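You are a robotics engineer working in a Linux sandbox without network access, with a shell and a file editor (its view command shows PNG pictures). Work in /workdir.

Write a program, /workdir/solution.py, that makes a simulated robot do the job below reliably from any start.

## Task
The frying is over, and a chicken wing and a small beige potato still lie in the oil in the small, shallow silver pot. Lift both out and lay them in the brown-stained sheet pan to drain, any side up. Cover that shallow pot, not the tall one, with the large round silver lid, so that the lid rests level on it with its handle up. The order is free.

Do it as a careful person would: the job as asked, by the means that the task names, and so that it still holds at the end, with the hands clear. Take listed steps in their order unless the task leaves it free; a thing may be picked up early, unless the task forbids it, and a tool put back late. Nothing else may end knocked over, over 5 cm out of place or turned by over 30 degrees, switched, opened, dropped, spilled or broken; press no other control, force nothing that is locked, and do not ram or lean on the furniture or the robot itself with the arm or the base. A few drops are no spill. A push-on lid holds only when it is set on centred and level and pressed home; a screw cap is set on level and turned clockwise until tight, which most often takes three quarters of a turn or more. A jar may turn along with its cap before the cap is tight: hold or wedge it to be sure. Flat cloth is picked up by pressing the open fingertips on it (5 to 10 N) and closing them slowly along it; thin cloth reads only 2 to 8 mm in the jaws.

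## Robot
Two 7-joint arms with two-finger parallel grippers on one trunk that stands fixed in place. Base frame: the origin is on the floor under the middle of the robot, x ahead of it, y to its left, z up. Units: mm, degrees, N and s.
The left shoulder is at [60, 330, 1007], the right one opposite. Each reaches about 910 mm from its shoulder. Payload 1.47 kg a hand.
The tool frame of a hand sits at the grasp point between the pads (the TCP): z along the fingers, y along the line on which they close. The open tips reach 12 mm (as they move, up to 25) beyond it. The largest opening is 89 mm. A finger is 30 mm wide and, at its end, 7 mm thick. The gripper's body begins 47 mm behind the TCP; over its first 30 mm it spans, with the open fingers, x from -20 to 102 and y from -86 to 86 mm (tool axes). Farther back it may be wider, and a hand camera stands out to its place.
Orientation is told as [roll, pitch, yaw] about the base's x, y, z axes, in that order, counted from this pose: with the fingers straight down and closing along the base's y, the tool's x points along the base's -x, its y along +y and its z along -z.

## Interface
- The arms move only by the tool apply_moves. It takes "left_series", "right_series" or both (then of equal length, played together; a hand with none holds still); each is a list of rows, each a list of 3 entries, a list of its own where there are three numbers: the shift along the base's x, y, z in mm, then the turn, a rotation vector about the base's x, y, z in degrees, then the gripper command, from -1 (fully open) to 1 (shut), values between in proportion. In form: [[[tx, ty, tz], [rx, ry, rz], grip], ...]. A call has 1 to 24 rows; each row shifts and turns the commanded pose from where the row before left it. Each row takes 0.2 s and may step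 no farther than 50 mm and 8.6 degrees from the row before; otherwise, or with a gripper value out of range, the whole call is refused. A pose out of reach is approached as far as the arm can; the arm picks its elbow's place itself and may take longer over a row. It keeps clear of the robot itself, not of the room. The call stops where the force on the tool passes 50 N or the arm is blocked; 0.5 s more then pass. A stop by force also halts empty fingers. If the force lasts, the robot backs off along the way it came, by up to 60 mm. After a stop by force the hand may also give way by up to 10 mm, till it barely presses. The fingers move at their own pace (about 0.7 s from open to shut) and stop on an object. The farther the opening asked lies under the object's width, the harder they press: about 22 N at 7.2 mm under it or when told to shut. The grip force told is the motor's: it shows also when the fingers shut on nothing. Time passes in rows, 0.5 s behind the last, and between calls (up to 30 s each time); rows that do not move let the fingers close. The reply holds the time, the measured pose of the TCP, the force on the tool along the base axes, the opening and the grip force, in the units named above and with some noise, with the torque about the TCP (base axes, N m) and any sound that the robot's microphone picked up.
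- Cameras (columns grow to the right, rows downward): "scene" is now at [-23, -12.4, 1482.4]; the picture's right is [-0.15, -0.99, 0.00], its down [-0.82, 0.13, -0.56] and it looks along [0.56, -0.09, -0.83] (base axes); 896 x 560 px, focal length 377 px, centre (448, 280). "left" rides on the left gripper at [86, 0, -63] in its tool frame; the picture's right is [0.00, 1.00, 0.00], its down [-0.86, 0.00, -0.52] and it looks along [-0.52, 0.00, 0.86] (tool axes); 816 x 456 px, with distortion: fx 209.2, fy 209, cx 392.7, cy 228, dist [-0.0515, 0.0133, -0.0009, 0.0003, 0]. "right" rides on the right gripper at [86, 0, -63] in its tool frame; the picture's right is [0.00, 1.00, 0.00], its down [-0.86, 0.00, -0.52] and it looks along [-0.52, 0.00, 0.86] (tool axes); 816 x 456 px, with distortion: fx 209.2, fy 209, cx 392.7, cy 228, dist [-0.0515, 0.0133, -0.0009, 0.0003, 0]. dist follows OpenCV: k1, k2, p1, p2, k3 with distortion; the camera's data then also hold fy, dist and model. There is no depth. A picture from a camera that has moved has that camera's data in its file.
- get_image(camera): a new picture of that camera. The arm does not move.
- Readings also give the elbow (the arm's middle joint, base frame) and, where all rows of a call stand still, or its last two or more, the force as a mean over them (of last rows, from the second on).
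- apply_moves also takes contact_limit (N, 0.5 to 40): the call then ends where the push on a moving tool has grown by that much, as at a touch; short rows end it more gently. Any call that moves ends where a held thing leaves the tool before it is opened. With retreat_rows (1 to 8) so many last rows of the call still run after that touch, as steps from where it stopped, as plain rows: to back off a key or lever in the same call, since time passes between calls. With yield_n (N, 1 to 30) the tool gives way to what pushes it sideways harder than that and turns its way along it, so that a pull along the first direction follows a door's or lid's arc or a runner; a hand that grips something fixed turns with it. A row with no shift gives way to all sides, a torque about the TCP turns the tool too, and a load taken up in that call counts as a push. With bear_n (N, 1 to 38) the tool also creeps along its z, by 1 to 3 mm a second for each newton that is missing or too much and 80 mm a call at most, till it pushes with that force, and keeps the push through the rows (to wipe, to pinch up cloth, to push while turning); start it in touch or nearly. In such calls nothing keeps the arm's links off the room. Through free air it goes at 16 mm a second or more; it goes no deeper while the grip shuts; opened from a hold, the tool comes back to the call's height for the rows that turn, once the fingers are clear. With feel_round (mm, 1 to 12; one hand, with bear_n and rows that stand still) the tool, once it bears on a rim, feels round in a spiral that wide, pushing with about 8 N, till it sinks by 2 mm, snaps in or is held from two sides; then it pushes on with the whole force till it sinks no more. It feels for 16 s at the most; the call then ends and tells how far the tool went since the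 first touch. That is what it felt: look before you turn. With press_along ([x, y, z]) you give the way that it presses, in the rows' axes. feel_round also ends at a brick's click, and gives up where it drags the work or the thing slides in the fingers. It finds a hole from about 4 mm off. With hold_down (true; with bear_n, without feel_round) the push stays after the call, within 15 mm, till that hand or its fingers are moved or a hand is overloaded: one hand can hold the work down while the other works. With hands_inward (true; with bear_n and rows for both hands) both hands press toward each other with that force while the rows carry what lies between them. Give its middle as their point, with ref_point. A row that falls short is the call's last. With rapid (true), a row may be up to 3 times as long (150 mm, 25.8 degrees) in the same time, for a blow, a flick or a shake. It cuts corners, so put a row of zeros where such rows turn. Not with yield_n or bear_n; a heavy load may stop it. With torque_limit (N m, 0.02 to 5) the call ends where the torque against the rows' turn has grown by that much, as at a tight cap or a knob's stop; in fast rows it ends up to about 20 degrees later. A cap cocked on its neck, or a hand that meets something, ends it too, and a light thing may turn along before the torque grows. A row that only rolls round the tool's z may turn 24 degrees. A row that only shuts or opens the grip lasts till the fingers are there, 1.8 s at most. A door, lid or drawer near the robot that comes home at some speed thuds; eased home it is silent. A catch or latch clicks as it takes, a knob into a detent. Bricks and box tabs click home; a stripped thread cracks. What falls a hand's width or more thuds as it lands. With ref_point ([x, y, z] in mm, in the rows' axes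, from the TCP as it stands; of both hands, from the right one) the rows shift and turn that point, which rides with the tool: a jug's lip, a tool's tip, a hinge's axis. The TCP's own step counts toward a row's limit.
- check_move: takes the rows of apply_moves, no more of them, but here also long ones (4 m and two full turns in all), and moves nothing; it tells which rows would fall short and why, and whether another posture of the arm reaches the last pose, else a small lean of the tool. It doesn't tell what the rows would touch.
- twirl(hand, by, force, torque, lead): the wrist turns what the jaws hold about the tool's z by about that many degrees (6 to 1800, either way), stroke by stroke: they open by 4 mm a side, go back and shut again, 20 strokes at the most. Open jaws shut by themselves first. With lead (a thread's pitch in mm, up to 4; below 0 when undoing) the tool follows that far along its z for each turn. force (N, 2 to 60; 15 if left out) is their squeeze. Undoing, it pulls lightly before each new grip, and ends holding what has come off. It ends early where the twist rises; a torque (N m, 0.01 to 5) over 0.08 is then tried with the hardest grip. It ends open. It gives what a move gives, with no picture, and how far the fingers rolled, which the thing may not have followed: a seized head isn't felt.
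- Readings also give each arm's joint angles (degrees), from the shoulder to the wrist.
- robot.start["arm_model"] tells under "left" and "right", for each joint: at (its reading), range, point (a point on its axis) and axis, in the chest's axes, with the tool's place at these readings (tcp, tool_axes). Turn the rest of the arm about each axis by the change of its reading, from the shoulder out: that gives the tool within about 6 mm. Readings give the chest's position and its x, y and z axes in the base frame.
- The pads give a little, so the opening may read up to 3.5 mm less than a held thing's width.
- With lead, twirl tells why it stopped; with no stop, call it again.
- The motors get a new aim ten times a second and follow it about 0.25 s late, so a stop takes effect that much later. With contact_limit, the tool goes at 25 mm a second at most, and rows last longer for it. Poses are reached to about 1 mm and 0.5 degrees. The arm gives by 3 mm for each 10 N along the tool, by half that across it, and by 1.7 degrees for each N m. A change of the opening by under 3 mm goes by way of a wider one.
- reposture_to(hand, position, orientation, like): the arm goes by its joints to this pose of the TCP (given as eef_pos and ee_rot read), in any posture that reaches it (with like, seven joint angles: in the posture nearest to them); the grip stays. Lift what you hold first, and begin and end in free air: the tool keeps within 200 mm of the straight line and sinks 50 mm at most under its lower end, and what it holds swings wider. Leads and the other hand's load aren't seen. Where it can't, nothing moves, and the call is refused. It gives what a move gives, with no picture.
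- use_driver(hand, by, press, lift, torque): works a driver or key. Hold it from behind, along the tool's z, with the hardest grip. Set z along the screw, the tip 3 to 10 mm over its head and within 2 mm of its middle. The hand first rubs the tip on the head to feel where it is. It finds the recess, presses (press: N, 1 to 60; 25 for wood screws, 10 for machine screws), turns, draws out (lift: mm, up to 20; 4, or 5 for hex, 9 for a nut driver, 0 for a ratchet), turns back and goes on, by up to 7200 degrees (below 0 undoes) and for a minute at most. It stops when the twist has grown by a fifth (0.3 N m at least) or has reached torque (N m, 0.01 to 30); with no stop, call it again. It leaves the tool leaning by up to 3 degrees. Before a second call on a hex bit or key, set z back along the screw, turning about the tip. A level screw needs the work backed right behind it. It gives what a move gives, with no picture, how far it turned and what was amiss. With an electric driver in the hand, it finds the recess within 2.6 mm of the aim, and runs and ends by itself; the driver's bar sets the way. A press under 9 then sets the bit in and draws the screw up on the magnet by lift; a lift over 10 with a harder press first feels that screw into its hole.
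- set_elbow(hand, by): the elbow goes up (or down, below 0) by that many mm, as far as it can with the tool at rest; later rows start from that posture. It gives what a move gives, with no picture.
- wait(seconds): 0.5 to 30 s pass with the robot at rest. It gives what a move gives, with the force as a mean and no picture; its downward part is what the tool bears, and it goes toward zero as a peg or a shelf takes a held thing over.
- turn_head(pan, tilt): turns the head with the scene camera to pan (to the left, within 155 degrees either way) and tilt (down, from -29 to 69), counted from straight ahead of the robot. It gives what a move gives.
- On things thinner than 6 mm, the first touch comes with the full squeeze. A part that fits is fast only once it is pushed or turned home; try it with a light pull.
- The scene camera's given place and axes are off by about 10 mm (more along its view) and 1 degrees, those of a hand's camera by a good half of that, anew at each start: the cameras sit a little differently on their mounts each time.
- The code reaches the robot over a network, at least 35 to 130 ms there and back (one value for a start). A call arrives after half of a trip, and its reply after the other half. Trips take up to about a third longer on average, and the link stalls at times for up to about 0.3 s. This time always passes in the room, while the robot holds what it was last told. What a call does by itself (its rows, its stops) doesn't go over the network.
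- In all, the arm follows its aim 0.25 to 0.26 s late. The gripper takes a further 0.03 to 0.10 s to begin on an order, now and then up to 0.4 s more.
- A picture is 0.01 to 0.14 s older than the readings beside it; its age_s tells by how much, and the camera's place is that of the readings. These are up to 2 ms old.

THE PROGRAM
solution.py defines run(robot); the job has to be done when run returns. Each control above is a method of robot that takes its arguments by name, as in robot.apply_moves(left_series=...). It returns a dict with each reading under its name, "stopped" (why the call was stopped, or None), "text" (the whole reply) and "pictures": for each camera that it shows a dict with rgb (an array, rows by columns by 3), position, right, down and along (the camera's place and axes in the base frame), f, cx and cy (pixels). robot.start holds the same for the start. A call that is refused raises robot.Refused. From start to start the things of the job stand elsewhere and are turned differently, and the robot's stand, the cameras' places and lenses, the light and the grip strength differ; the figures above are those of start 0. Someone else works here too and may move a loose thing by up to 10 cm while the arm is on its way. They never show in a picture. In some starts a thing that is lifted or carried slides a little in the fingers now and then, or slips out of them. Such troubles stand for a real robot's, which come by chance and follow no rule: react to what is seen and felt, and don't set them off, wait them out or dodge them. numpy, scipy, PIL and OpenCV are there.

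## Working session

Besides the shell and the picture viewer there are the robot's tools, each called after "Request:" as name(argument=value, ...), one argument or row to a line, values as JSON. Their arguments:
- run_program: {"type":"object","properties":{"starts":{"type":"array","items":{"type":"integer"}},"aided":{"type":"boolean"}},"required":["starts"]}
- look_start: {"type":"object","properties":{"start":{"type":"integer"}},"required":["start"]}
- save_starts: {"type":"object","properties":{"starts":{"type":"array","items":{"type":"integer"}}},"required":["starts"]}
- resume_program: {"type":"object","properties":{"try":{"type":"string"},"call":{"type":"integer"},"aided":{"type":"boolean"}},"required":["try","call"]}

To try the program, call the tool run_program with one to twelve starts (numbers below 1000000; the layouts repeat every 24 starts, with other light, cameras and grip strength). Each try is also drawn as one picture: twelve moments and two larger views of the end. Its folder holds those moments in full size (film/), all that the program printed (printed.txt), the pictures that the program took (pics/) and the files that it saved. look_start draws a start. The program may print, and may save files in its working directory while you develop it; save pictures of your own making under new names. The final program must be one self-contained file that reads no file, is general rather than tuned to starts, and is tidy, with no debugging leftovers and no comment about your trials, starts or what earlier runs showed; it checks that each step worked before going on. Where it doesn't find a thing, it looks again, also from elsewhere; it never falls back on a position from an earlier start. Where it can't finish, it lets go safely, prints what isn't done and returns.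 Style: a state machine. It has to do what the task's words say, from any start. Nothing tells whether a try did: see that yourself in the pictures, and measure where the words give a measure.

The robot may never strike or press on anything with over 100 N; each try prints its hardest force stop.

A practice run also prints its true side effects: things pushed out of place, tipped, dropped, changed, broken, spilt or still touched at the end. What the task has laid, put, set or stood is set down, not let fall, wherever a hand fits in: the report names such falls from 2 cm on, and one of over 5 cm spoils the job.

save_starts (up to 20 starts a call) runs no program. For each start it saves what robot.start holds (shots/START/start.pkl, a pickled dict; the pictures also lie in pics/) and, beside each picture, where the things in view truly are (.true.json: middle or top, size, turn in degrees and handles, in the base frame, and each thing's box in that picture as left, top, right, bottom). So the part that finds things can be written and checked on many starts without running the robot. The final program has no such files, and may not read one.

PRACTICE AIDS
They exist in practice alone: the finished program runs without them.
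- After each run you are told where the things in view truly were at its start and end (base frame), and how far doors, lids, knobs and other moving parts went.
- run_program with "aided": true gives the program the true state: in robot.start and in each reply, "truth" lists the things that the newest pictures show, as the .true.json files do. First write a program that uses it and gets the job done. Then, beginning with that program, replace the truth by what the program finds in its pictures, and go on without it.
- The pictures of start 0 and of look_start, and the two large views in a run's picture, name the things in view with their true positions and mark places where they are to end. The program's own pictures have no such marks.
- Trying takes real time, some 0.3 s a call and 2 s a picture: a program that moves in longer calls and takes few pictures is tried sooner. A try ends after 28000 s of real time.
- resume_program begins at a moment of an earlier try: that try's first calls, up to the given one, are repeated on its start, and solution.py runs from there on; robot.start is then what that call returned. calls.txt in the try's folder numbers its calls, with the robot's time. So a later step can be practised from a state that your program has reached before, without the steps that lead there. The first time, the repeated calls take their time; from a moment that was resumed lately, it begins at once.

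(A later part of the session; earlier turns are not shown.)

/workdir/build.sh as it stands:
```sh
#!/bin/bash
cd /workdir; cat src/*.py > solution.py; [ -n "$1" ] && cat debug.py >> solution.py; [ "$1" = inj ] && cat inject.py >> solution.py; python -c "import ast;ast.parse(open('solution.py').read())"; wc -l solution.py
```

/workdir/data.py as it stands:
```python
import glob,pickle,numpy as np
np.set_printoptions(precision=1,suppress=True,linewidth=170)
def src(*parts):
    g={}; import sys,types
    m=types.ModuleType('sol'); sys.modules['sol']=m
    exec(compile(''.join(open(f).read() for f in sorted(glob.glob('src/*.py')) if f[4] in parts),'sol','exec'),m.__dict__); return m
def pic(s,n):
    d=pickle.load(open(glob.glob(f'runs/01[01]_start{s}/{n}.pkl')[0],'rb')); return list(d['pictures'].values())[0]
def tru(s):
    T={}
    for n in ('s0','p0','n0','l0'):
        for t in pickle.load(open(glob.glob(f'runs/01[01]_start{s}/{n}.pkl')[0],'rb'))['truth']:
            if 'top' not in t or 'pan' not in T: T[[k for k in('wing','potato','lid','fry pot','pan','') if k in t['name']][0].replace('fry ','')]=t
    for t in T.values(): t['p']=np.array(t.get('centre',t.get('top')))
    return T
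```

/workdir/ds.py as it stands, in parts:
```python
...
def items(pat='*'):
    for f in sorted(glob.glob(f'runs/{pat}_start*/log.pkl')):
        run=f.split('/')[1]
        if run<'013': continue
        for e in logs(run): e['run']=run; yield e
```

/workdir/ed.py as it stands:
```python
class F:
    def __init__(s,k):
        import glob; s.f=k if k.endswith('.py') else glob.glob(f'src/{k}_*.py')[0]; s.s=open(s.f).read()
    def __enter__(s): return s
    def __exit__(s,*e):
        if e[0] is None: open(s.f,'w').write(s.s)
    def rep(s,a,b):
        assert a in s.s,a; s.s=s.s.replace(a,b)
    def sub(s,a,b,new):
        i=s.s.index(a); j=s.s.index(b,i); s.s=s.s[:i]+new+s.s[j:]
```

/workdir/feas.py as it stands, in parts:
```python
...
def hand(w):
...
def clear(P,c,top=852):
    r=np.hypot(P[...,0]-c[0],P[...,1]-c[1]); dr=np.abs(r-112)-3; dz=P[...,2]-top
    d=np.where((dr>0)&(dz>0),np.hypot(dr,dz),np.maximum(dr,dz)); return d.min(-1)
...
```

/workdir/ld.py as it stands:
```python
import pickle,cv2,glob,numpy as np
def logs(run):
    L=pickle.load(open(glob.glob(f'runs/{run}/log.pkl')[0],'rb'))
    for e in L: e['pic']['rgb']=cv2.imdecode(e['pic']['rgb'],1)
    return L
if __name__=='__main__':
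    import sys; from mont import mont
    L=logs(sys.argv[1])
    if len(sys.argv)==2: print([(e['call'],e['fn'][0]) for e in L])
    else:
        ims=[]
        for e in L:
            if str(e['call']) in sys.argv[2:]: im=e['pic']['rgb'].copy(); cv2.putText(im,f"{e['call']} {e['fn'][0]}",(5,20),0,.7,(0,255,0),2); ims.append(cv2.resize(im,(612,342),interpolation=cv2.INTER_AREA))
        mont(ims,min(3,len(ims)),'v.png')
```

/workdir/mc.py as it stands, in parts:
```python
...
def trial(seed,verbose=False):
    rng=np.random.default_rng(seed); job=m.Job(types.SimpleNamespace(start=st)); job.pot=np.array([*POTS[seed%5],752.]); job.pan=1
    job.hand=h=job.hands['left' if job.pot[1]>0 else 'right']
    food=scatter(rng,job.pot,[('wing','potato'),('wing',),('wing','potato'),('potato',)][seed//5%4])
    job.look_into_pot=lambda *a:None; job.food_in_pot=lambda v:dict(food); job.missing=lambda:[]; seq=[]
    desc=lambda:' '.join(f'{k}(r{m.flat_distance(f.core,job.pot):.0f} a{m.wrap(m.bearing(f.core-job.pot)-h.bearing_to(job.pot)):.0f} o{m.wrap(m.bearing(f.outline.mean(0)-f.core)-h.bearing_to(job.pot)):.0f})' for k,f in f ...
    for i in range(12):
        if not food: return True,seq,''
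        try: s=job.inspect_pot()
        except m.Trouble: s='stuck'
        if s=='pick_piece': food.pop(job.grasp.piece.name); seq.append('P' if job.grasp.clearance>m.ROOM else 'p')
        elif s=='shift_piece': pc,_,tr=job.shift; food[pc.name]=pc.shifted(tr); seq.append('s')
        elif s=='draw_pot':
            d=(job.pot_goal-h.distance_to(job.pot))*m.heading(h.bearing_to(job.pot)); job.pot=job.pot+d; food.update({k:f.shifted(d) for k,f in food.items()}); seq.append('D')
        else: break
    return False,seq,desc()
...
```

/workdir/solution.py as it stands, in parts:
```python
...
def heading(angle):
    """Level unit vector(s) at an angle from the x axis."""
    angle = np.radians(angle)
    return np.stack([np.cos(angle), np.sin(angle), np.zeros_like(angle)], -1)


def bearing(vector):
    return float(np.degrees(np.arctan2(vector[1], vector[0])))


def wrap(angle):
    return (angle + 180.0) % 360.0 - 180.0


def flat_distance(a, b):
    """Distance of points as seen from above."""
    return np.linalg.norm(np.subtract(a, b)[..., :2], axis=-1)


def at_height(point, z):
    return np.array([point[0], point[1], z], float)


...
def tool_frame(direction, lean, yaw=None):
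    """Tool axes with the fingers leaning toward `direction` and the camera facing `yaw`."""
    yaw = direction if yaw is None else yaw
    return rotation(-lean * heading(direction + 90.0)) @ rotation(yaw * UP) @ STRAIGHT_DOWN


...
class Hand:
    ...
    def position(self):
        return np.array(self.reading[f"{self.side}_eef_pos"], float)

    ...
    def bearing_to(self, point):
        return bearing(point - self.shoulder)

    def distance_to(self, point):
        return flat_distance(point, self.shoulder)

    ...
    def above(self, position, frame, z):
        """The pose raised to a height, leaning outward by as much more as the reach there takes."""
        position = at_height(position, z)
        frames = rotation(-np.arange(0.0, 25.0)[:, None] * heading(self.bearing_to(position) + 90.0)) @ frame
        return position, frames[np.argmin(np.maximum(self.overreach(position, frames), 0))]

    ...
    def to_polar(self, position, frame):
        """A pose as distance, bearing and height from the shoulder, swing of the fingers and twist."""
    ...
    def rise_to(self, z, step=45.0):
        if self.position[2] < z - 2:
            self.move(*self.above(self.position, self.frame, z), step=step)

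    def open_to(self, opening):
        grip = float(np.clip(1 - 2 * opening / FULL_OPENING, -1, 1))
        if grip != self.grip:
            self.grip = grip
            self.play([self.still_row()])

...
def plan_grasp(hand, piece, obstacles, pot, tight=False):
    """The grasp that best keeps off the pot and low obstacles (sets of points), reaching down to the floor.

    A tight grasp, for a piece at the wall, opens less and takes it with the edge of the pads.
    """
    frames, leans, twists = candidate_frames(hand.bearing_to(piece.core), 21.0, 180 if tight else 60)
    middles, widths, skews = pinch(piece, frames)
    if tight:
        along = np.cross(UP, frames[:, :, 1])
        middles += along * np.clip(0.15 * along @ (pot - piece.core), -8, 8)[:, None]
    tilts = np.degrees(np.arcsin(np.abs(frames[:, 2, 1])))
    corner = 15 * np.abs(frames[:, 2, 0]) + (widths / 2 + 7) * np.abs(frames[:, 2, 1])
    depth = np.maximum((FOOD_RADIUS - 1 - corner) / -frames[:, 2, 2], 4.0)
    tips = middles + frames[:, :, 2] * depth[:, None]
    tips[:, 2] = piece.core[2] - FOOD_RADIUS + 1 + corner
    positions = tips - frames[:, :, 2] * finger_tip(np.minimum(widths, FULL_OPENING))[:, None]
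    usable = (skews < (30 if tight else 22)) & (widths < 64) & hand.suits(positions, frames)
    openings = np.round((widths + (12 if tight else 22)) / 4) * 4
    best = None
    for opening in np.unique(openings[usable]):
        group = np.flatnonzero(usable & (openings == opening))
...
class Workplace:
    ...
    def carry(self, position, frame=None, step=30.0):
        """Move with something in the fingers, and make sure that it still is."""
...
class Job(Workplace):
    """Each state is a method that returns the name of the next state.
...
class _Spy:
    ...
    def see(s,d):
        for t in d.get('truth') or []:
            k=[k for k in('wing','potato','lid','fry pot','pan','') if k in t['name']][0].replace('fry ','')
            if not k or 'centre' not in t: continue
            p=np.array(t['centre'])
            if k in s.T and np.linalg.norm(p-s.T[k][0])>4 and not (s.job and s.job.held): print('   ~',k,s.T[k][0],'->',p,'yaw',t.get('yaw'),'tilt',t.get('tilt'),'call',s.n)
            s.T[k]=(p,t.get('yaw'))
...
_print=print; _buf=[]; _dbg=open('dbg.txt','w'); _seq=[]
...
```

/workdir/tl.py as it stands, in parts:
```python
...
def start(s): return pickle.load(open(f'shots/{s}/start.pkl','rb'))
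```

```bash
cd /workdir && cat > /tmp/e.py <<'EOF'
from ed import F
with F('e') as f:
    f.rep('''        middles += along * np.clip(0.15 * along @ (pot - piece.core), -8, 8)[:, None]
''','''        shifts = np.clip(0.15 * along @ (pot - piece.core), -8, 8)
        off_the_tips = -np.sign(shifts) * np.sum(along * frames[:, :, 2], 1)
        middles += along * (shifts * np.clip(1 - 2 * off_the_tips, 0, 1))[:, None]
''')
    f.rep("/ -frames[:, 2, 2], 4.0)","/ -frames[:, 2, 2], 12.0)")
    f.rep("takes it with the edge of the pads.","takes it with the side of the pads.")
with F('mc.py') as f:
    f.rep("job.hands['left' if job.pot[1]>0 else 'right']","job.hands[0 if job.pot[1]>0 else 1]")
    f.rep("job.missing=lambda:[]; ","m.Job.missing=[]; ")
    f.rep("pc,_,tr=job.shift;","pc,tr=job.push.piece,job.push.travel;")
with F('build.sh') as f:
    f.rep('python -c','[ "$1" = stress ] && cat stress.py >> solution.py; python -c')
EOF
PYTHONPATH=. python /tmp/e.py; cat > stress.py <<'EOF'

def inject(job,spy):
    rng=np.random.default_rng(int(abs(spy.start['left_eef_pos'][0]*1000+spy.start['right_contact_force'][0]*77+spy.start['left_contact_force'][1]*1e4)))
    job.MOST_VISITS={k:v*3 for k,v in job.MOST_VISITS.items()}
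    left={'potato':3,'wing':3}; carry=job.carry; cnt=Counter(); out=open('stress.txt','w')
    def where(pc):
        h=job.hand; b=h.bearing_to(job.pot)
        return f'{pc.name[0]} r{flat_distance(pc.core,job.pot):.0f} a{wrap(bearing(pc.core-job.pot)-b):.0f} D{h.distance_to(job.pot):.0f}'
    def pose(G):
        p=job.hand.to_polar(G.position,G.frame); return f'sw({p[3]:.0f},{p[4]:.0f}) tw{p[5]:.0f}'
    def log(*a): _print(spy.n,*a,file=out,flush=True)
    pp=job.pick_piece
    def pick():
        G=job.grasp; h=job.hand; s=f'PICK {where(G.piece)} {pose(G)} cl{G.clearance:.0f} w{G.width:.0f}'; cnt.clear(); job.at=None
        try: r=pp()
        except Trouble as t: log(s,job.at,'FAIL',str(t)[-60:]); raise
        log(s,job.at,f'held {h.opening}',r); return r
    job.pick_piece=pick
    sp=job.shift_piece
    def shift():
        P=job.push; t0=spy.T.get(P.piece.name,[np.zeros(3)])[0]; s=f'PUSH {where(P.piece)} {pose(P)} by {np.linalg.norm(P.travel):.0f}'
        try: r=sp()
        except Trouble as t: log(s,'FAIL',str(t)[-60:]); raise
        log(s,'moved',((spy.T.get(P.piece.name,[np.zeros(3)])[0]-t0)@P.travel/np.linalg.norm(P.travel)).round()); return r
    job.shift_piece=shift
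    def c(position,frame=None,step=30.0):
        h=job.hand; name=getattr(job.held,'name','lid'); key=(_seq[-1],name); cnt[key]+=1
        if key[0]=='pick_piece' and cnt[key]==1: job.at=f'dz{h.position[2]-job.grasp.position[2]:.0f} w{h.opening:.0f}'
        if key[0]=='lay_piece' and cnt[key]==2 and left[name]:
            left[name]-=1
            p=job.pot+rng.uniform(20,80)*heading(rng.uniform(0,360)); f=tool_frame(h.bearing_to(p),30,h.bearing_to(p)+rng.uniform(-50,50))
            pos,f=h.above(p-f@job.held.core,f,job.rim_height+75); carry(pos,f); carry(at_height(p-f@job.held.core,job.rim_height+15),f)
            h.open_to(h.opening+25); job.held=None; h.rise_to(job.rim_height+60); log('drop',name); raise Again()
        try: carry(position,frame,step)
        except Trouble as t:
            if key[0]=='lay_piece': log('CARRY FAIL',str(t)[-90:-50])
            raise
    job.carry=c
    class Again(Exception): pass
    lp=job.lay_piece
    def lay():
        try: return lp()
        except Again: return 'inspect_pot'
    job.lay_piece=lay
    job.sight_pot=lambda:'finish'
EOF
./build.sh stress; python mc.py 0 100
```

```text
1514 solution.py
inspect_pot: the hand cannot get at the food
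inspect_pot: the hand cannot get at the food
inspect_pot: the hand cannot get at the food
inspect_pot: the hand cannot get at the food
inspect_pot: the hand cannot get at the food
inspect_pot: the hand cannot get at the food
inspect_pot: the hand cannot get at the food
inspect_pot: the hand cannot get at the food
inspect_pot: the hand cannot get at the food
inspect_pot: the hand cannot get at the food
inspect_pot: the hand cannot get at the food
inspect_pot: the hand cannot get at the food
88 of 100 169 [('P', 19), ('DP', 8), ('sP', 7), ('PsP', 5), ('PP', 5), ('DsP', 5), ('sPDsP', 3), ('sPDp', 3), ('sPP', 3), ('p', 3), ('Pp', 2), ('DPsP', 2), ('PDsP', 2), ('Dp', 2)]
3 sPDD wing(r76 a123 o-110) D708
13 DPD wing(r72 a116 o-146) D708
27 D wing(r80 a-97 o137) D706
34 DPDD wing(r86 a-37 o-134) D695
54 DPDD wing(r79 a-177 o72) D695
63 DsPD potato(r80 a-97 o-23) D708
72 PD wing(r83 a-2 o-131) D706
73 pDD potato(r86 a-66 o24) D708
82 Dp wing(r86 a-20 o-115) D706
87 D wing(r82 a-30 o92) D706
92 PD wing(r85 a-142 o102) D706
93 PDD potato(r90 a-78 o18) D708Traceback (most recent call last):
  File "/tmp/e.py", line 14, in <module>
    with F('build.sh') as f:
         ~^^^^^^^^^^^^
  File "/workdir/ed.py", line 3, in __init__
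    import glob; s.f=k if k.endswith('.py') else glob.glob(f'src/{k}_*.py')[0]; s.s=open(s.f).read()
                                                 ~~~~~~~~~~~~~~~~~~~~~~~~~~^^^
IndexError: list index out of range
```

Request:
run_program(
  starts=[0,1,2,4,14,9],
  aided=true,
)

```text
start 0: the program ran to its end; ended at 247 s after 156 calls; force stops 0; side effects: none; picture: runs/024_start0/film.png
truly, at the start (base frame, mm): chicken wing middle [773.0, -508.0, 772.0], turned -135.0 degrees; stained sheet pan top [718.0, 0.0, 755.0], turned -135.0 degrees; new potato middle [838.0, -575.0, 771.0], turned -135.0 degrees; pot lid middle [316.0, -210.0, 775.0], turned -64.0 degrees; shallow fry pot middle [806.0, -537.0, 802.0], turned -45.0 degrees
truly, at the end (base frame, mm): chicken wing middle [715.0, 64.0, 771.0], turned -152.0 degrees; stained sheet pan top [718.0, 0.0, 755.0], turned -135.0 degrees; new potato middle [699.0, -49.0, 771.0], turned -136.0 degrees; pot lid middle [805.0, -538.0, 875.0], turned -16.0 degrees; shallow fry pot middle [806.0, -537.0, 802.0], turned -45.0 degrees
truly, parts that move: yellow lighter trigger slides from 0 (shut) to 9 (open) mm: -0 at the start, -0 to -0 on the way, -0 at the end; thermometer spring clip turns from -8 (shut) to 30 (open) degrees: -5.7 at the start, -5.7 to -5.7 on the way, -5.7 at the end
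lay_piece ! stop 35 stopped in row 5 (right hand): the held thing left the tool; the commanded pose is now the measured one
 lay_piece: the potato has slipped out of the fingers
 done
 C i P L REC c P L c i sh i sh i P L c i r s PL CV cl c

start 1: the program ran to its end; ended at 197 s after 123 calls; force stops 0; side effects: none; picture: runs/024_start1/film.png
truly, at the start (base frame, mm): stained sheet pan top [754.0, 106.0, 755.0], turned -135.0 degrees; new potato middle [873.0, -469.0, 771.0], turned -135.0 degrees; pot lid middle [375.0, -155.0, 775.0], turned -37.0 degrees; shallow fry pot middle [842.0, -431.0, 802.0], turned -45.0 degrees
truly, at the end (base frame, mm): chicken wing middle [669.0, 126.0, 771.0], turned -147.0 degrees; stained sheet pan top [754.0, 106.0, 755.0], turned -135.0 degrees; new potato middle [776.0, 58.0, 771.0], turned -64.0 degrees; pot lid middle [840.0, -432.0, 875.0], turned -8.0 degrees; shallow fry pot middle [842.0, -431.0, 802.0], turned -45.0 degrees
truly, parts that move: yellow lighter trigger slides from 0 (shut) to 9 (open) mm: -0 at the start, -0 to -0 on the way, -0 at the end; thermometer spring clip turns from -8 (shut) to 30 (open) degrees: -5.7 at the start, -5.7 to -5.7 on the way, -5.7 at the end
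 done
 C i P L c i sh i P L c i r s PL CV cl c

start 2: the program ran to its end; ended at 210 s after 128 calls; force stops 0; side effects: none; picture: runs/024_start2/film.png
truly, at the start (base frame, mm): stained sheet pan top [683.0, -35.0, 755.0], turned -135.0 degrees; new potato middle [803.0, -610.0, 771.0], turned -135.0 degrees; pot lid middle [342.0, -243.0, 775.0], turned -52.0 degrees; shallow fry pot middle [771.0, -573.0, 802.0], turned -45.0 degrees
truly, at the end (base frame, mm): chicken wing middle [611.0, -13.0, 771.0], turned -148.0 degrees; stained sheet pan top [683.0, -35.0, 755.0], turned -135.0 degrees; new potato middle [704.0, -86.0, 771.0], turned -60.0 degrees; pot lid middle [771.0, -574.0, 875.0], turned -19.0 degrees; shallow fry pot middle [771.0, -573.0, 802.0], turned -45.0 degrees
truly, parts that move: yellow lighter trigger slides from 0 (shut) to 9 (open) mm: -0 at the start, -0 to -0 on the way, -0 at the end; thermometer spring clip turns from -8 (shut) to 30 (open) degrees: -5.7 at the start, -5.7 to -5.7 on the way, -5.7 at the end
 done
 C i P L c i sh i P L c i r s PL CV cl c

start 4: the program ran to its end; ended at 270 s after 158 calls; force stops 0; side effects: none; picture: runs/024_start4/film.png
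truly, at the start (base frame, mm): stained sheet pan top [408.0, 758.0, 755.0], turned -90.0 degrees; new potato middle [899.0, 436.0, 771.0], turned -90.0 degrees; pot lid middle [442.0, 305.0, 775.0], turned -56.0 degrees; shallow fry pot middle [850.0, 440.0, 802.0], turned 0.0 degrees; stained sheet pan middle [408.0, 758.0, 765.0], turned -89.0 degrees
truly, at the end (base frame, mm): chicken wing middle [303.0, 653.0, 771.0], turned -106.0 degrees; stained sheet pan top [408.0, 758.0, 755.0], turned -90.0 degrees; new potato middle [457.0, 726.0, 771.0], turned -31.0 degrees; pot lid middle [844.0, 445.0, 875.0], turned -172.0 degrees; shallow fry pot middle [844.0, 445.0, 802.0], turned 4.0 degrees
truly, parts that move: yellow lighter trigger slides from 0 (shut) to 9 (open) mm: -0 at the start, -0 to -0 on the way, -0 at the end
 done
 C i P L c i DRAW i sh i P L c i r i r s PL CV cl c

start 14: the program ran to its end; ended at 249 s after 151 calls; force stops 0; side effects: none; picture: runs/024_start14/film.png
truly, at the start (base frame, mm): stained sheet pan top [707.0, 328.0, 755.0], turned 43.0 degrees; new potato middle [944.0, -328.0, 771.0], turned -135.0 degrees; pot lid middle [508.0, -41.0, 775.0], turned 111.0 degrees; shallow fry pot middle [912.0, -290.0, 802.0], turned -45.0 degrees; stained sheet pan middle [707.0, 328.0, 765.0], turned 44.0 degrees
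truly, at the end (base frame, mm): chicken wing middle [604.0, 339.0, 771.0], turned -102.0 degrees; stained sheet pan top [707.0, 328.0, 755.0], turned 43.0 degrees; new potato middle [675.0, 256.0, 771.0], turned -43.0 degrees; pot lid middle [910.0, -299.0, 875.0], turned 2.0 degrees; shallow fry pot middle [909.0, -298.0, 802.0], turned -50.0 degrees
truly, parts that move: yellow lighter trigger slides from 0 (shut) to 9 (open) mm: -0 at the start, -0 to -0 on the way, -0 at the end
 done
 C i DRAW i P L c i sh i P L c i r i r s PL CV cl c

start 9: the program ran to its end; ended at 197 s after 121 calls; force stops 0; side effects: none; picture: runs/024_start9/film.png
truly, at the start (base frame, mm): stained sheet pan top [683.0, -35.0, 755.0], turned -135.0 degrees; new potato middle [803.0, -610.0, 771.0], turned -135.0 degrees; pot lid middle [315.0, -228.0, 775.0], turned 128.0 degrees; shallow fry pot middle [771.0, -573.0, 802.0], turned -45.0 degrees; stained sheet pan middle [683.0, -35.0, 765.0], turned -134.0 degrees
truly, at the end (base frame, mm): chicken wing middle [609.0, -18.0, 771.0], turned -150.0 degrees; stained sheet pan top [683.0, -35.0, 755.0], turned -135.0 degrees; new potato middle [713.0, -95.0, 771.0], turned -62.0 degrees; pot lid middle [772.0, -572.0, 875.0], turned 161.0 degrees; shallow fry pot middle [771.0, -573.0, 802.0], turned -45.0 degrees
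truly, parts that move: yellow lighter trigger slides from 0 (shut) to 9 (open) mm: -0 at the start, -0 to -0 on the way, -0 at the end
 done
 C i P L c i sh i P L c i r s PL CV cl c
```

```bash
cd /workdir; for d in runs/024_*; do echo $d; grep -v "^[0-9]* drop" $d/stress.txt | sed 's/ lay_piece//'; done
```

```text
runs/024_start0
runs/024_start1
runs/024_start14
runs/024_start2
runs/024_start4
runs/024_start9grep: runs/024_start0/stress.txt: No such file or directory
grep: runs/024_start1/stress.txt: No such file or directory
grep: runs/024_start14/stress.txt: No such file or directory
grep: runs/024_start2/stress.txt: No such file or directory
grep: runs/024_start4/stress.txt: No such file or directory
grep: runs/024_start9/stress.txt: No such file or directory
```

```bash
cd /workdir && sed -i 's/python -c/[ "$1" = stress ] \&\& cat stress.py >> solution.py; python -c/' build.sh && cat build.sh; cut -c1-200 runs/024_start0/dbg.txt | sed -n 3,12p; sed -n 28,37p runs/024_start0/calls.txt | tr '\n' '|'; echo; for d in runs/024_* runs/022_*; do echo $d $(grep -a -o "potato cl.*\]\|^pick_piece.* width [0-9.]*\|wing cl.*\]" $d/dbg.txt | sed 's/pick_piece.*width/->/; s/polar//' | tr -s ' ' | tr '\n' ' '); done; python ld.py 024_start0 | cut -c1-400
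```

```text
#!/bin/bash
cd /workdir; cat src/*.py > solution.py; [ -n "$1" ] && cat debug.py >> solution.py; [ "$1" = inj ] && cat inject.py >> solution.py; [ "$1" = stress ] && cat stress.py >> solution.py; python -c "import ast;ast.parse(open('solution.py').read())"; wc -l solution.py
inspect_pot [18 t=28] potErr [-0.7 -0.4 -1.8] potato cl 23 w 48 polar [807. -17. 783. -16. -28. -28.]
pick_piece [29 t=45] width 50.4 q [ -9.  58. -10.  48. -12.  49.  39.]
lay_piece    ! stop 35 stopped in row 5 (right hand): the held thing left the tool; the commanded pose is now the measured one
lay_piece: the potato has slipped out of the fingers
recover [38 t=60]
check_pan [41 t=62] potato cl 73 w 39 polar [704.  23. 778.   0.  -0.  49.]
pick_piece [52 t=81] width 39.2 q [ 13.  54.  22.  45. -18.  80. -43.]
lay_piece [60 t=94]
check_pan [64 t=98]
inspect_pot [66 t=102] potErr [-0.5 -0.1 -1.8]
28 43.3 s apply_moves|29 45.3 s apply_moves|30 49.8 s apply_moves|31 49.8 s get_image|32 51.4 s apply_moves|33 51.5 s get_image|34 53.5 s apply_moves|35 55.8 s apply_moves|36 56.9 s apply_moves|37 58.1 s apply_moves|
runs/024_start0 potato cl 23 w 48 [807. -17. 783. -16. -28. -28.] -> 50.4 potato cl 73 w 39 [704. 23. 778. 0. -0. 49.] -> 39.2 wing cl 23 w 36 [790. -16. 787. 0. -20. 35.] -> 32.8
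runs/024_start1 potato cl 18 w 48 [817. -9. 784. -18. -31. -28.] -> 51.4 wing cl 20 w 36 [793. -8. 788. 0. -20. 49.] -> 31.8
runs/024_start14 potato cl 18 w 50 [805. 0. 784. -28. -28. -49.] -> 50.9 wing cl 10 w 37 [769. 2. 783. 8. -14. 35.] -> 33.6
runs/024_start2 potato cl 22 w 49 [787. -21. 782. -12. -21. -28.] -> 50.9 wing cl 17 w 36 [741. -19. 782. 9. -8. 49.] -> 33.0
runs/024_start4 potato cl 22 w 49 [837. 7. 784. -9. -35. -14.] -> 51.9 wing cl 18 w 38 [746. 6. 784. 2. -8. 63.] -> 32.8
runs/024_start9 potato cl 22 w 49 [788. -20. 782. -12. -21. -28.] -> 50.7 wing cl 19 w 37 [744. -19. 783. 2. -8. 56.] -> 32.8
runs/022_start11868 potato cl 22 w 49 [787. -20. 783. -12. -21. -28.] -> 50.8 wing cl 16 w 37 [741. -18. 783. 14. -8. 56.] -> 33.1
runs/022_start123462 potato cl 18 w 48 [814. -9. 785. -16. -28. -21.] -> 51.4 wing cl 12 w 37 [782. -8. 788. 0. -20. 49.] -> 34.7
runs/022_start250014 potato cl 18 w 48 [815. -9. 784. -16. -28. -21.] -> 51.3 wing cl 17 w 37 [788. -8. 787. -5. -19. 42.] -> 31.7
runs/022_start333345 potato cl 22 w 50 [787. -20. 782. -12. -21. -28.] -> 50.9 wing cl 24 w 37 [755. -19. 783. 6. -10. 49.] -> 33.8
runs/022_start402775 potato cl 21 w 50 [788. -20. 783. -12. -21. -35.] -> 52.5 wing cl 17 w 36 [738. -19. 782. 4. -7. 42.] -> 32.9
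runs/022_start51237 potato cl 17 w 49 [815. -9. 783. -16. -28. -28.] -> 51.6 wing cl 19 w 37 [798. -8. 789. 0. -24. 49.] -> 31.0
runs/022_start618340 potato cl 20 w 49 [835. 7. 785. -9. -35. -14.] -> 51.6 wing cl 15 w 40 [810. 8. 793. -0. -28. 49.] -> 29.5
runs/022_start73418 potato cl 21 w 50 [787. -20. 783. -12. -21. -35.] -> 52.5 wing cl 18 w 37 [747. -20. 783. 6. -10. 42.] -> 33.2
runs/022_start777007 potato cl 22 w 50 [789. -20. 782. -12. -21. -28.] -> 50.9 wing cl 20 w 37 [742. -19. 782. 4. -7. 49.] -> 33.3
runs/022_start864211 potato cl 17 w 48 [813. -9. 785. -16. -28. -21.] -> 50.7 wing cl 15 w 37 [786. -8. 788. -5. -19. 49.] -> 31.4
runs/022_start90211 potato cl 18 w 49 [815. -9. 784. -16. -28. -35.] -> 51.1 wing cl 16 w 36 [785. -8. 788. -5. -19. 49.] -> 30.8
runs/022_start999983 potato cl 17 w 49 [815. -9. 782. -16. -28. -28.] -> 51.4 wing cl 18 w 37 [796. -8. 788. 0. -24. 49.] -> 30.9
[(5, 'head_view'), (9, 'calibrate'), (11, 'calibrate'), (13, 'calibrate'), (15, 'calibrate'), (16, 'head_view'), (18, 'look_into_pot'), (21, 'still_there'), (31, 'lay_piece'), (33, 'lay_piece'), (41, 'look_from_above'), (44, 'still_there'), (54, 'lay_piece'), (64, 'look_from_above'), (66, 'look_into_pot'), (68, 'still_there'), (77, 'look_into_pot'), (79, 'still_there'), (88, 'look_into_pot'), (91,
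```

```bash
cd /workdir && python - <<'EOF'
from ld import *
ims=[]
for r,calls in(('024_start0',(21,31,33)),('024_start1',None),('024_start14',None),('022_start11868',None),('022_start51237',None),('022_start618340',None)):
    L=[e for e in logs(r) if e['fn'][0]=='lay_piece']
    for e in L[:2] if r=='024_start0' else L[:1]:
        im=e['pic']['rgb'][200:400,290:500,::-1]; im=cv2.resize(im,None,fx=1.25,fy=1.25,interpolation=cv2.INTER_CUBIC); cv2.putText(im,f"{r} {e['call']}",(3,15),0,.5,(0,255,0),1); ims.append(im[...,::-1])
cv2.imwrite('v.png',np.hstack(ims))
EOF
```

```text
(no output)
```

View /workdir/v.png

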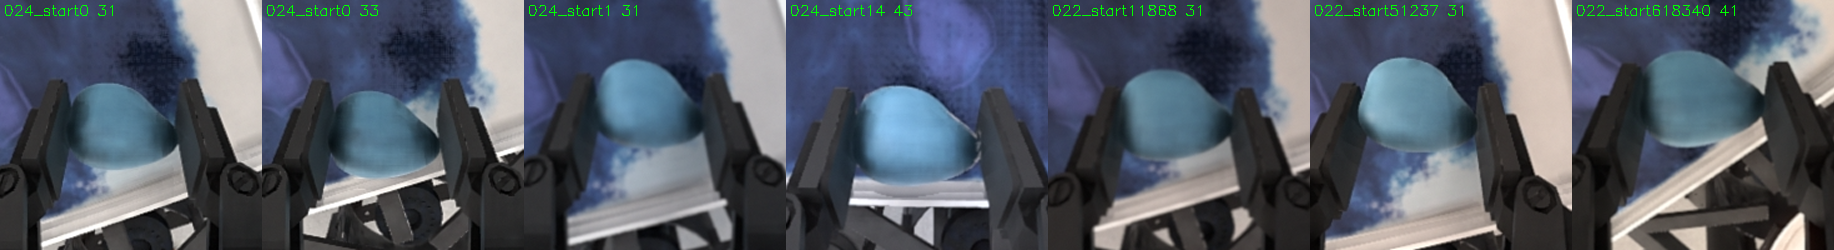

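```bash
cd /workdir && cat > creep.py <<'EOF'

def inject(job,spy):
    out=open('stress.txt','w'); see=spy.see; last=[None]
    def see2(d):
        see(d); h=job.hand
        if h and h.shut and 't' in d and f'{h.side}_eef_pos' in d:
            keep=h.reading; h.reading=d; name=getattr(job.held,'name',None) or (job.grasp.piece.name if _seq[-1]=='pick_piece' else None)
            if name and any(name in t['name'] for t in d.get('truth') or []):
                p=(spy.T[name][0]-h.position)@h.frame
                if last[0]!=name:
                    G=job.grasp; last[0]=name; _print(f'\n{name} w{G.width:.0f} dz{h.position[2]-G.position[2]:.0f} F{d[h.side+"_grip_force"]:.0f}',h.to_polar(G.position,G.frame)[3:].round(),end=' ',file=out); spy.t0=d['t']; spy.tl=-9
                if d['t']-spy.tl>1.5: _print(f"|{d['t']-spy.t0:.0f}s {p[0]:.0f},{p[2]:.0f} w{h.opening:.0f}",end='',file=out,flush=True); spy.tl=d['t']
            h.reading=keep
    spy.see=see2
    job.return_pot=lambda:'finish'
EOF
./build.sh dev; cat creep.py >> solution.py
```

```text
1514 solution.py
```

Request:
run_program(
  starts=[0,24,1,2,14,4],
  aided=true,
)

```text
start 0: the program ran to its end; ended at 149 s after 93 calls; force stops 0; side effects: none; picture: runs/025_start0/film.png
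truly, at the start (base frame, mm): chicken wing middle [773.0, -508.0, 772.0], turned -135.0 degrees; stained sheet pan top [718.0, 0.0, 755.0], turned -135.0 degrees; new potato middle [838.0, -575.0, 771.0], turned -135.0 degrees; pot lid middle [316.0, -210.0, 775.0], turned -64.0 degrees; shallow fry pot middle [806.0, -537.0, 802.0], turned -45.0 degrees
truly, at the end (base frame, mm): chicken wing middle [632.0, 34.0, 771.0], turned -153.0 degrees; stained sheet pan top [718.0, 0.0, 755.0], turned -135.0 degrees; new potato middle [740.0, -51.0, 771.0], turned -62.0 degrees; pot lid middle [316.0, -210.0, 775.0], turned -64.0 degrees; shallow fry pot middle [806.0, -537.0, 802.0], turned -45.0 degrees
truly, parts that move: yellow lighter trigger slides from 0 (shut) to 9 (open) mm: -0 at the start, -0 to -0 on the way, -0 at the end; thermometer spring clip turns from -8 (shut) to 30 (open) degrees: -5.7 at the start, -5.7 to -5.7 on the way, -5.7 at the end
 not done: the pot is not covered
 C i P L c i sh i sh i P L c i

start 24: the program ran to its end; ended at 156 s after 96 calls; force stops 0; side effects: none; picture: runs/025_start24/film.png
truly, at the start (base frame, mm): chicken wing middle [773.0, -508.0, 772.0], turned -135.0 degrees; stained sheet pan top [718.0, 0.0, 755.0], turned -135.0 degrees; new potato middle [838.0, -575.0, 771.0], turned -135.0 degrees; pot lid middle [316.0, -210.0, 775.0], turned -64.0 degrees; shallow fry pot middle [806.0, -537.0, 802.0], turned -45.0 degrees
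truly, at the end (base frame, mm): chicken wing middle [662.0, -6.0, 771.0], turned -148.0 degrees; stained sheet pan top [718.0, 0.0, 755.0], turned -135.0 degrees; new potato middle [741.0, -50.0, 771.0], turned -56.0 degrees; pot lid middle [316.0, -210.0, 775.0], turned -64.0 degrees; shallow fry pot middle [806.0, -537.0, 802.0], turned -45.0 degrees
truly, parts that move: yellow lighter trigger slides from 0 (shut) to 9 (open) mm: -0 at the start, -0 to -0 on the way, -0 at the end; thermometer spring clip turns from -8 (shut) to 30 (open) degrees: -5.7 at the start, -5.7 to -5.7 on the way, -5.7 at the end
 calibrate: the views of the pot disagree
 not done: the pot is not covered
 C C i P L c i sh i P L c i

start 1: the program ran to its end; ended at 134 s after 82 calls; force stops 0; side effects: none; picture: runs/025_start1/film.png
truly, at the start (base frame, mm): stained sheet pan top [754.0, 106.0, 755.0], turned -135.0 degrees; new potato middle [873.0, -469.0, 771.0], turned -135.0 degrees; pot lid middle [375.0, -155.0, 775.0], turned -37.0 degrees; shallow fry pot middle [842.0, -431.0, 802.0], turned -45.0 degrees
truly, at the end (base frame, mm): chicken wing middle [673.0, 124.0, 771.0], turned -149.0 degrees; stained sheet pan top [754.0, 106.0, 755.0], turned -135.0 degrees; new potato middle [778.0, 32.0, 771.0], turned -66.0 degrees; pot lid middle [375.0, -155.0, 775.0], turned -37.0 degrees; shallow fry pot middle [842.0, -431.0, 802.0], turned -45.0 degrees
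truly, parts that move: yellow lighter trigger slides from 0 (shut) to 9 (open) mm: -0 at the start, -0 to -0 on the way, -0 at the end; thermometer spring clip turns from -8 (shut) to 30 (open) degrees: -5.7 at the start, -5.7 to -5.7 on the way, -5.7 at the end
 not done: the pot is not covered
 C i P L c i sh i P L c i

start 2: the program ran to its end; ended at 139 s after 84 calls; force stops 0; side effects: none; picture: runs/025_start2/film.png
truly, at the start (base frame, mm): stained sheet pan top [683.0, -35.0, 755.0], turned -135.0 degrees; new potato middle [803.0, -610.0, 771.0], turned -135.0 degrees; pot lid middle [342.0, -243.0, 775.0], turned -52.0 degrees; shallow fry pot middle [771.0, -573.0, 802.0], turned -45.0 degrees
truly, at the end (base frame, mm): chicken wing middle [612.0, -18.0, 771.0], turned -148.0 degrees; stained sheet pan top [683.0, -35.0, 755.0], turned -135.0 degrees; new potato middle [713.0, -94.0, 771.0], turned -55.0 degrees; pot lid middle [342.0, -243.0, 775.0], turned -52.0 degrees; shallow fry pot middle [771.0, -573.0, 802.0], turned -45.0 degrees
truly, parts that move: yellow lighter trigger slides from 0 (shut) to 9 (open) mm: -0 at the start, -0 to -0 on the way, -0 at the end; thermometer spring clip turns from -8 (shut) to 30 (open) degrees: -5.7 at the start, -5.7 to -5.7 on the way, -5.7 at the end
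 not done: the pot is not covered
 C i P L c i sh i P L c i

start 14: the program ran to its end; ended at 156 s after 95 calls; force stops 0; side effects: fry pan was pushed out of place; picture: runs/025_start14/film.png
truly, at the start (base frame, mm): stained sheet pan top [707.0, 328.0, 755.0], turned 43.0 degrees; new potato middle [944.0, -328.0, 771.0], turned -135.0 degrees; pot lid middle [508.0, -41.0, 775.0], turned 111.0 degrees; shallow fry pot middle [912.0, -290.0, 802.0], turned -45.0 degrees; stained sheet pan middle [707.0, 328.0, 765.0], turned 44.0 degrees
truly, at the end (base frame, mm): chicken wing middle [769.0, 159.0, 771.0], turned -116.0 degrees; stained sheet pan top [707.0, 328.0, 755.0], turned 43.0 degrees; new potato middle [677.0, 273.0, 773.0], turned -50.0 degrees; pot lid middle [508.0, -41.0, 775.0], turned 111.0 degrees; shallow fry pot middle [838.0, -296.0, 802.0], turned -47.0 degrees
truly, parts that move: yellow lighter trigger slides from 0 (shut) to 9 (open) mm: -0 at the start, -0 to -0 on the way, -0 at the end
 not done: the pot is not covered
 C i DRAW i P L c i sh i P L c i

start 4: the program ran to its end; ended at 170 s after 104 calls; force stops 0; side effects: none; picture: runs/025_start4/film.png
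truly, at the start (base frame, mm): stained sheet pan top [408.0, 758.0, 755.0], turned -90.0 degrees; new potato middle [899.0, 436.0, 771.0], turned -90.0 degrees; pot lid middle [442.0, 305.0, 775.0], turned -56.0 degrees; shallow fry pot middle [850.0, 440.0, 802.0], turned 0.0 degrees; stained sheet pan middle [408.0, 758.0, 765.0], turned -89.0 degrees
truly, at the end (base frame, mm): chicken wing middle [356.0, 719.0, 771.0], turned -129.0 degrees; stained sheet pan top [408.0, 758.0, 755.0], turned -90.0 degrees; new potato middle [461.0, 726.0, 771.0], turned -35.0 degrees; pot lid middle [442.0, 305.0, 775.0], turned -56.0 degrees; shallow fry pot middle [850.0, 440.0, 802.0], turned 0.0 degrees
truly, parts that move: yellow lighter trigger slides from 0 (shut) to 9 (open) mm: -0 at the start, -0 to -0 on the way, -0 at the end
 not done: the pot is not covered
 C i P L c i sh i sh i P L c i
```

```bash
cd /workdir; for d in runs/025_*; do echo -n $d; cat $d/stress.txt; echo; done
```

```text
runs/025_start0
potato w49 dz3 F22 [-16. -28. -28.] |0s 3,20 w51|2s 3,18 w51|4s 4,19 w51|8s 3,18 w51|10s 3,19 w51|12s 2,19 w51|15s 3,19 w51|16s 4,19 w51
wing w36 dz2 F22 [  4. -15.  56.] |0s -17,14 w32|2s -17,14 w32|4s -18,13 w32|9s -17,13 w32|11s -18,13 w32|14s -17,13 w32|16s -18,14 w32
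runs/025_start1
potato w48 dz1 F28 [-18. -31. -28.] |0s -1,16 w51|4s -0,16 w51|8s -1,15 w51|10s -1,15 w51|13s -1,16 w51|15s -1,16 w51
wing w36 dz2 F28 [  0. -20.  56.] |0s -15,17 w31|2s -15,18 w31|4s -15,18 w31|9s -16,17 w31|11s -16,17 w31|14s -15,17 w31|15s -15,17 w31
runs/025_start14
potato w52 dz2 F27 [-28. -28. -49.] |0s -2,15 w52|2s -2,15 w52|4s -2,15 w52|9s -3,13 w51|10s -3,14 w51|13s -3,13 w51|16s -3,14 w51|18s -4,14 w51
wing w38 dz3 F28 [  8. -14.  28.] |0s -16,9 w33|2s -16,9 w33|4s -17,9 w33|8s -17,10 w33|10s -16,10 w33|13s -17,9 w33
runs/025_start2
potato w50 dz2 F28 [-12. -21. -35.] |0s 1,16 w53|2s 1,15 w53|4s 1,15 w53|8s 1,15 w53|10s -0,15 w53|12s 1,15 w53|15s 1,16 w53|17s 1,15 w53
wing w36 dz3 F28 [ 9. -8. 49.] |0s -17,11 w33|2s -17,10 w33|4s -16,11 w33|9s -17,10 w33|11s -16,10 w33|14s -16,11 w33|16s -16,11 w33
runs/025_start24
potato w50 dz3 F23 [-16. -28. -35.] |0s -2,16 w52|2s -2,16 w52|4s -2,16 w52|9s -1,17 w52|11s -2,16 w52|13s -2,16 w52|16s -3,16 w52|18s -2,16 w52
wing w36 dz3 F23 [ -0. -12.  49.] |0s -18,15 w32|2s -18,14 w32|4s -18,14 w32|9s -18,15 w32|11s -18,15 w32|13s -18,15 w32|16s -19,15 w32|18s -18,15 w32
runs/025_start4
potato w49 dz0 F23 [ -9. -35. -14.] |0s -0,16 w52|4s -0,16 w52|9s 1,17 w51|11s 1,17 w51|14s 0,17 w51|15s 0,17 w51
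wing w38 dz1 F22 [  6. -23.  70.] |0s -21,17 w31|2s -21,17 w31|4s -21,17 w31|9s -22,17 w31|12s -21,17 w31|14s -21,18 w30|17s -21,19 w30|19s -21,18 w30
```

```bash
cd /workdir && ./build.sh stress
```

```text
1559 solution.py
```

Request:
run_program(
  starts=[0,1,2,4,25,9],
  aided=true,
)

```text
start 0: the program ran to its end; ended at 406 s after 246 calls; force stops 0; side effects: none; picture: runs/026_start0/film.png
truly, at the start (base frame, mm): chicken wing middle [773.0, -508.0, 772.0], turned -135.0 degrees; stained sheet pan top [718.0, 0.0, 755.0], turned -135.0 degrees; new potato middle [838.0, -575.0, 771.0], turned -135.0 degrees; pot lid middle [316.0, -210.0, 775.0], turned -64.0 degrees; shallow fry pot middle [806.0, -537.0, 802.0], turned -45.0 degrees
truly, at the end (base frame, mm): chicken wing middle [645.0, 5.0, 771.0], turned -158.0 degrees; stained sheet pan top [718.0, 0.0, 755.0], turned -135.0 degrees; new potato middle [734.0, -44.0, 772.0], turned -153.0 degrees; pot lid middle [316.0, -210.0, 775.0], turned -64.0 degrees; shallow fry pot middle [801.0, -527.0, 802.0], turned -40.0 degrees
truly, parts that move: yellow lighter trigger slides from 0 (shut) to 9 (open) mm: -0 at the start, -0 to -0 on the way, -0 at the end; thermometer spring clip turns from -8 (shut) to 30 (open) degrees: -5.7 at the start, -5.7 to -5.7 on the way, -5.7 at the end
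 not done: the pot is not covered
 C i P L i sh i P L i P L i P L i P L i sh i P L c i DRAW i sh i P L i P L c i r i r

start 1: the program ran to its end; ended at 454 s after 263 calls; force stops 0; side effects: potato was dropped, not set down; new potato was let fall 8 cm into its place; picture: runs/026_start1/film.png
truly, at the start (base frame, mm): stained sheet pan top [754.0, 106.0, 755.0], turned -135.0 degrees; new potato middle [873.0, -469.0, 771.0], turned -135.0 degrees; pot lid middle [375.0, -155.0, 775.0], turned -37.0 degrees; shallow fry pot middle [842.0, -431.0, 802.0], turned -45.0 degrees
truly, at the end (base frame, mm): chicken wing middle [702.0, 74.0, 767.0], turned 149.0 degrees; stained sheet pan top [754.0, 106.0, 755.0], turned -135.0 degrees; new potato middle [765.0, -369.0, 772.0], turned -155.0 degrees; pot lid middle [375.0, -155.0, 775.0], turned -37.0 degrees; shallow fry pot middle [837.0, -418.0, 802.0], turned -39.0 degrees
truly, parts that move: yellow lighter trigger slides from 0 (shut) to 9 (open) mm: -0 at the start, -0 to -0 on the way, -0 at the end
 inspect_pot: the hand cannot get at the food
 not done: the potato is not in the pan; the pot is not covered
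 C i P L i sh i P L i P L i sh i P L i DRAW i DRAW i sh i sh i sh i P L i sh i P L i P L c i r i r

start 2: the program ran to its end; ended at 473 s after 266 calls; force stops 0; side effects: none; picture: runs/026_start2/film.png
truly, at the start (base frame, mm): stained sheet pan top [683.0, -35.0, 755.0], turned -135.0 degrees; new potato middle [803.0, -610.0, 771.0], turned -135.0 degrees; pot lid middle [342.0, -243.0, 775.0], turned -52.0 degrees; shallow fry pot middle [771.0, -573.0, 802.0], turned -45.0 degrees
truly, at the end (base frame, mm): chicken wing middle [697.0, -100.0, 768.0], turned -116.0 degrees; stained sheet pan top [683.0, -35.0, 755.0], turned -135.0 degrees; new potato middle [618.0, -12.0, 771.0], turned 113.0 degrees; pot lid middle [342.0, -243.0, 775.0], turned -52.0 degrees; shallow fry pot middle [767.0, -566.0, 802.0], turned -42.0 degrees
truly, parts that move: yellow lighter trigger slides from 0 (shut) to 9 (open) mm: -0 at the start, -0 to -0 on the way, -0 at the end; thermometer spring clip turns from -8 (shut) to 30 (open) degrees: -5.7 at the start, -5.7 to -5.7 on the way, -5.7 at the end
 not done: the pot is not covered
 C i P L i P L i sh i sh i P L i sh i P L i sh i P L i P L c i DRAW i sh i P L i P L c i r i r

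start 4: the program ran to its end; ended at 675 s after 401 calls; force stops 0; side effects: drumette on the floor; spilled 547 ml or g; fry pan was pushed out of place; fry pan was dropped, not set down; something was spilt; picture: runs/026_start4/film.png
truly, at the start (base frame, mm): stained sheet pan top [408.0, 758.0, 755.0], turned -90.0 degrees; new potato middle [899.0, 436.0, 771.0], turned -90.0 degrees; pot lid middle [442.0, 305.0, 775.0], turned -56.0 degrees; shallow fry pot middle [850.0, 440.0, 802.0], turned 0.0 degrees; stained sheet pan middle [408.0, 758.0, 765.0], turned -89.0 degrees
truly, at the end (base frame, mm): chicken wing middle [-433.0, -1397.0, 11.0], turned 79.0 degrees; stained sheet pan top [408.0, 758.0, 755.0], turned -90.0 degrees; new potato middle [418.0, 709.0, 767.0], turned 162.0 degrees; pot lid middle [442.0, 305.0, 775.0], turned -56.0 degrees; shallow fry pot middle [1102.0, 582.0, 50.0], turned -45.0 degrees
truly, parts that move: yellow lighter trigger slides from 0 (shut) to 9 (open) mm: -0 at the start, -0 to -0 on the way, -0 at the end
lay_piece ! stop 62 stopped in row 23 (left hand): the held thing left the tool; the commanded pose is now the measured one
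lay_piece !  heard: thud 62
 lay_piece: the move was stopped: stopped in row 23 (left hand): the held thing left the tool; the commanded pose is now the measured one
 inspect_pot: the hand cannot get at the food
inspect_pot !  heard: thud, thud, thud, thud 275
 inspect_pot: the pot cannot be measured
 inspect_pot: the pot cannot be measured
 inspect_pot: the pot cannot be measured
 inspect_pot: the pot cannot be measured
 inspect_pot: the pot cannot be measured
 not done: the wing is not in the pan; the pot is not covered
 C i P L i P L REC c i P L i DRAW i sh i P L i P L i sh i P L i DRAW i sh i sh i sh i P i sh i P L c i r i REC i REC i REC i REC i

start 25: the program ran to its end; ended at 455 s after 257 calls; force stops 0; side effects: none; picture: runs/026_start25/film.png
truly, at the start (base frame, mm): stained sheet pan top [754.0, 106.0, 755.0], turned -135.0 degrees; new potato middle [873.0, -469.0, 771.0], turned -135.0 degrees; pot lid middle [375.0, -155.0, 775.0], turned -37.0 degrees; shallow fry pot middle [842.0, -431.0, 802.0], turned -45.0 degrees
truly, at the end (base frame, mm): chicken wing middle [736.0, 67.0, 771.0], turned 33.0 degrees; stained sheet pan top [754.0, 106.0, 755.0], turned -135.0 degrees; new potato middle [652.0, 134.0, 767.0], turned -155.0 degrees; pot lid middle [375.0, -155.0, 775.0], turned -37.0 degrees; shallow fry pot middle [838.0, -416.0, 802.0], turned -38.0 degrees
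truly, parts that move: yellow lighter trigger slides from 0 (shut) to 9 (open) mm: -0 at the start, -0 to -0 on the way, -0 at the end; thermometer spring clip turns from -8 (shut) to 30 (open) degrees: -5.7 at the start, -5.7 to -5.7 on the way, -5.7 at the end
 not done: the pot is not covered
 C i P L i sh i P L i DRAW i DRAW i sh i sh i P L i P L i P L c i P L i P L i P L c i r i r

start 9: the program ran to its end; ended at 407 s after 230 calls; force stops 0; side effects: potato was dropped, not set down; new potato was let fall 7 cm into its place; picture: runs/026_start9/film.png
truly, at the start (base frame, mm): stained sheet pan top [683.0, -35.0, 755.0], turned -135.0 degrees; new potato middle [803.0, -610.0, 771.0], turned -135.0 degrees; pot lid middle [315.0, -228.0, 775.0], turned 128.0 degrees; shallow fry pot middle [771.0, -573.0, 802.0], turned -45.0 degrees; stained sheet pan middle [683.0, -35.0, 765.0], turned -134.0 degrees
truly, at the end (base frame, mm): chicken wing middle [711.0, -70.0, 772.0], turned 29.0 degrees; stained sheet pan top [683.0, -35.0, 755.0], turned -135.0 degrees; new potato middle [806.0, -647.0, 772.0], turned -3.0 degrees; pot lid middle [315.0, -228.0, 775.0], turned 128.0 degrees; shallow fry pot middle [768.0, -563.0, 802.0], turned -41.0 degrees
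truly, parts that move: yellow lighter trigger slides from 0 (shut) to 9 (open) mm: -0 at the start, -0 to -0 on the way, -0 at the end
 pick_piece: the hand met something on the way to the wing
 inspect_pot: the hand cannot get at the food
 not done: the potato is not in the pan; the pot is not covered
 C i P L i P L i P REC i sh i P L i P L i DRAW i sh i sh i sh i P L i sh i P L c i r i r
```

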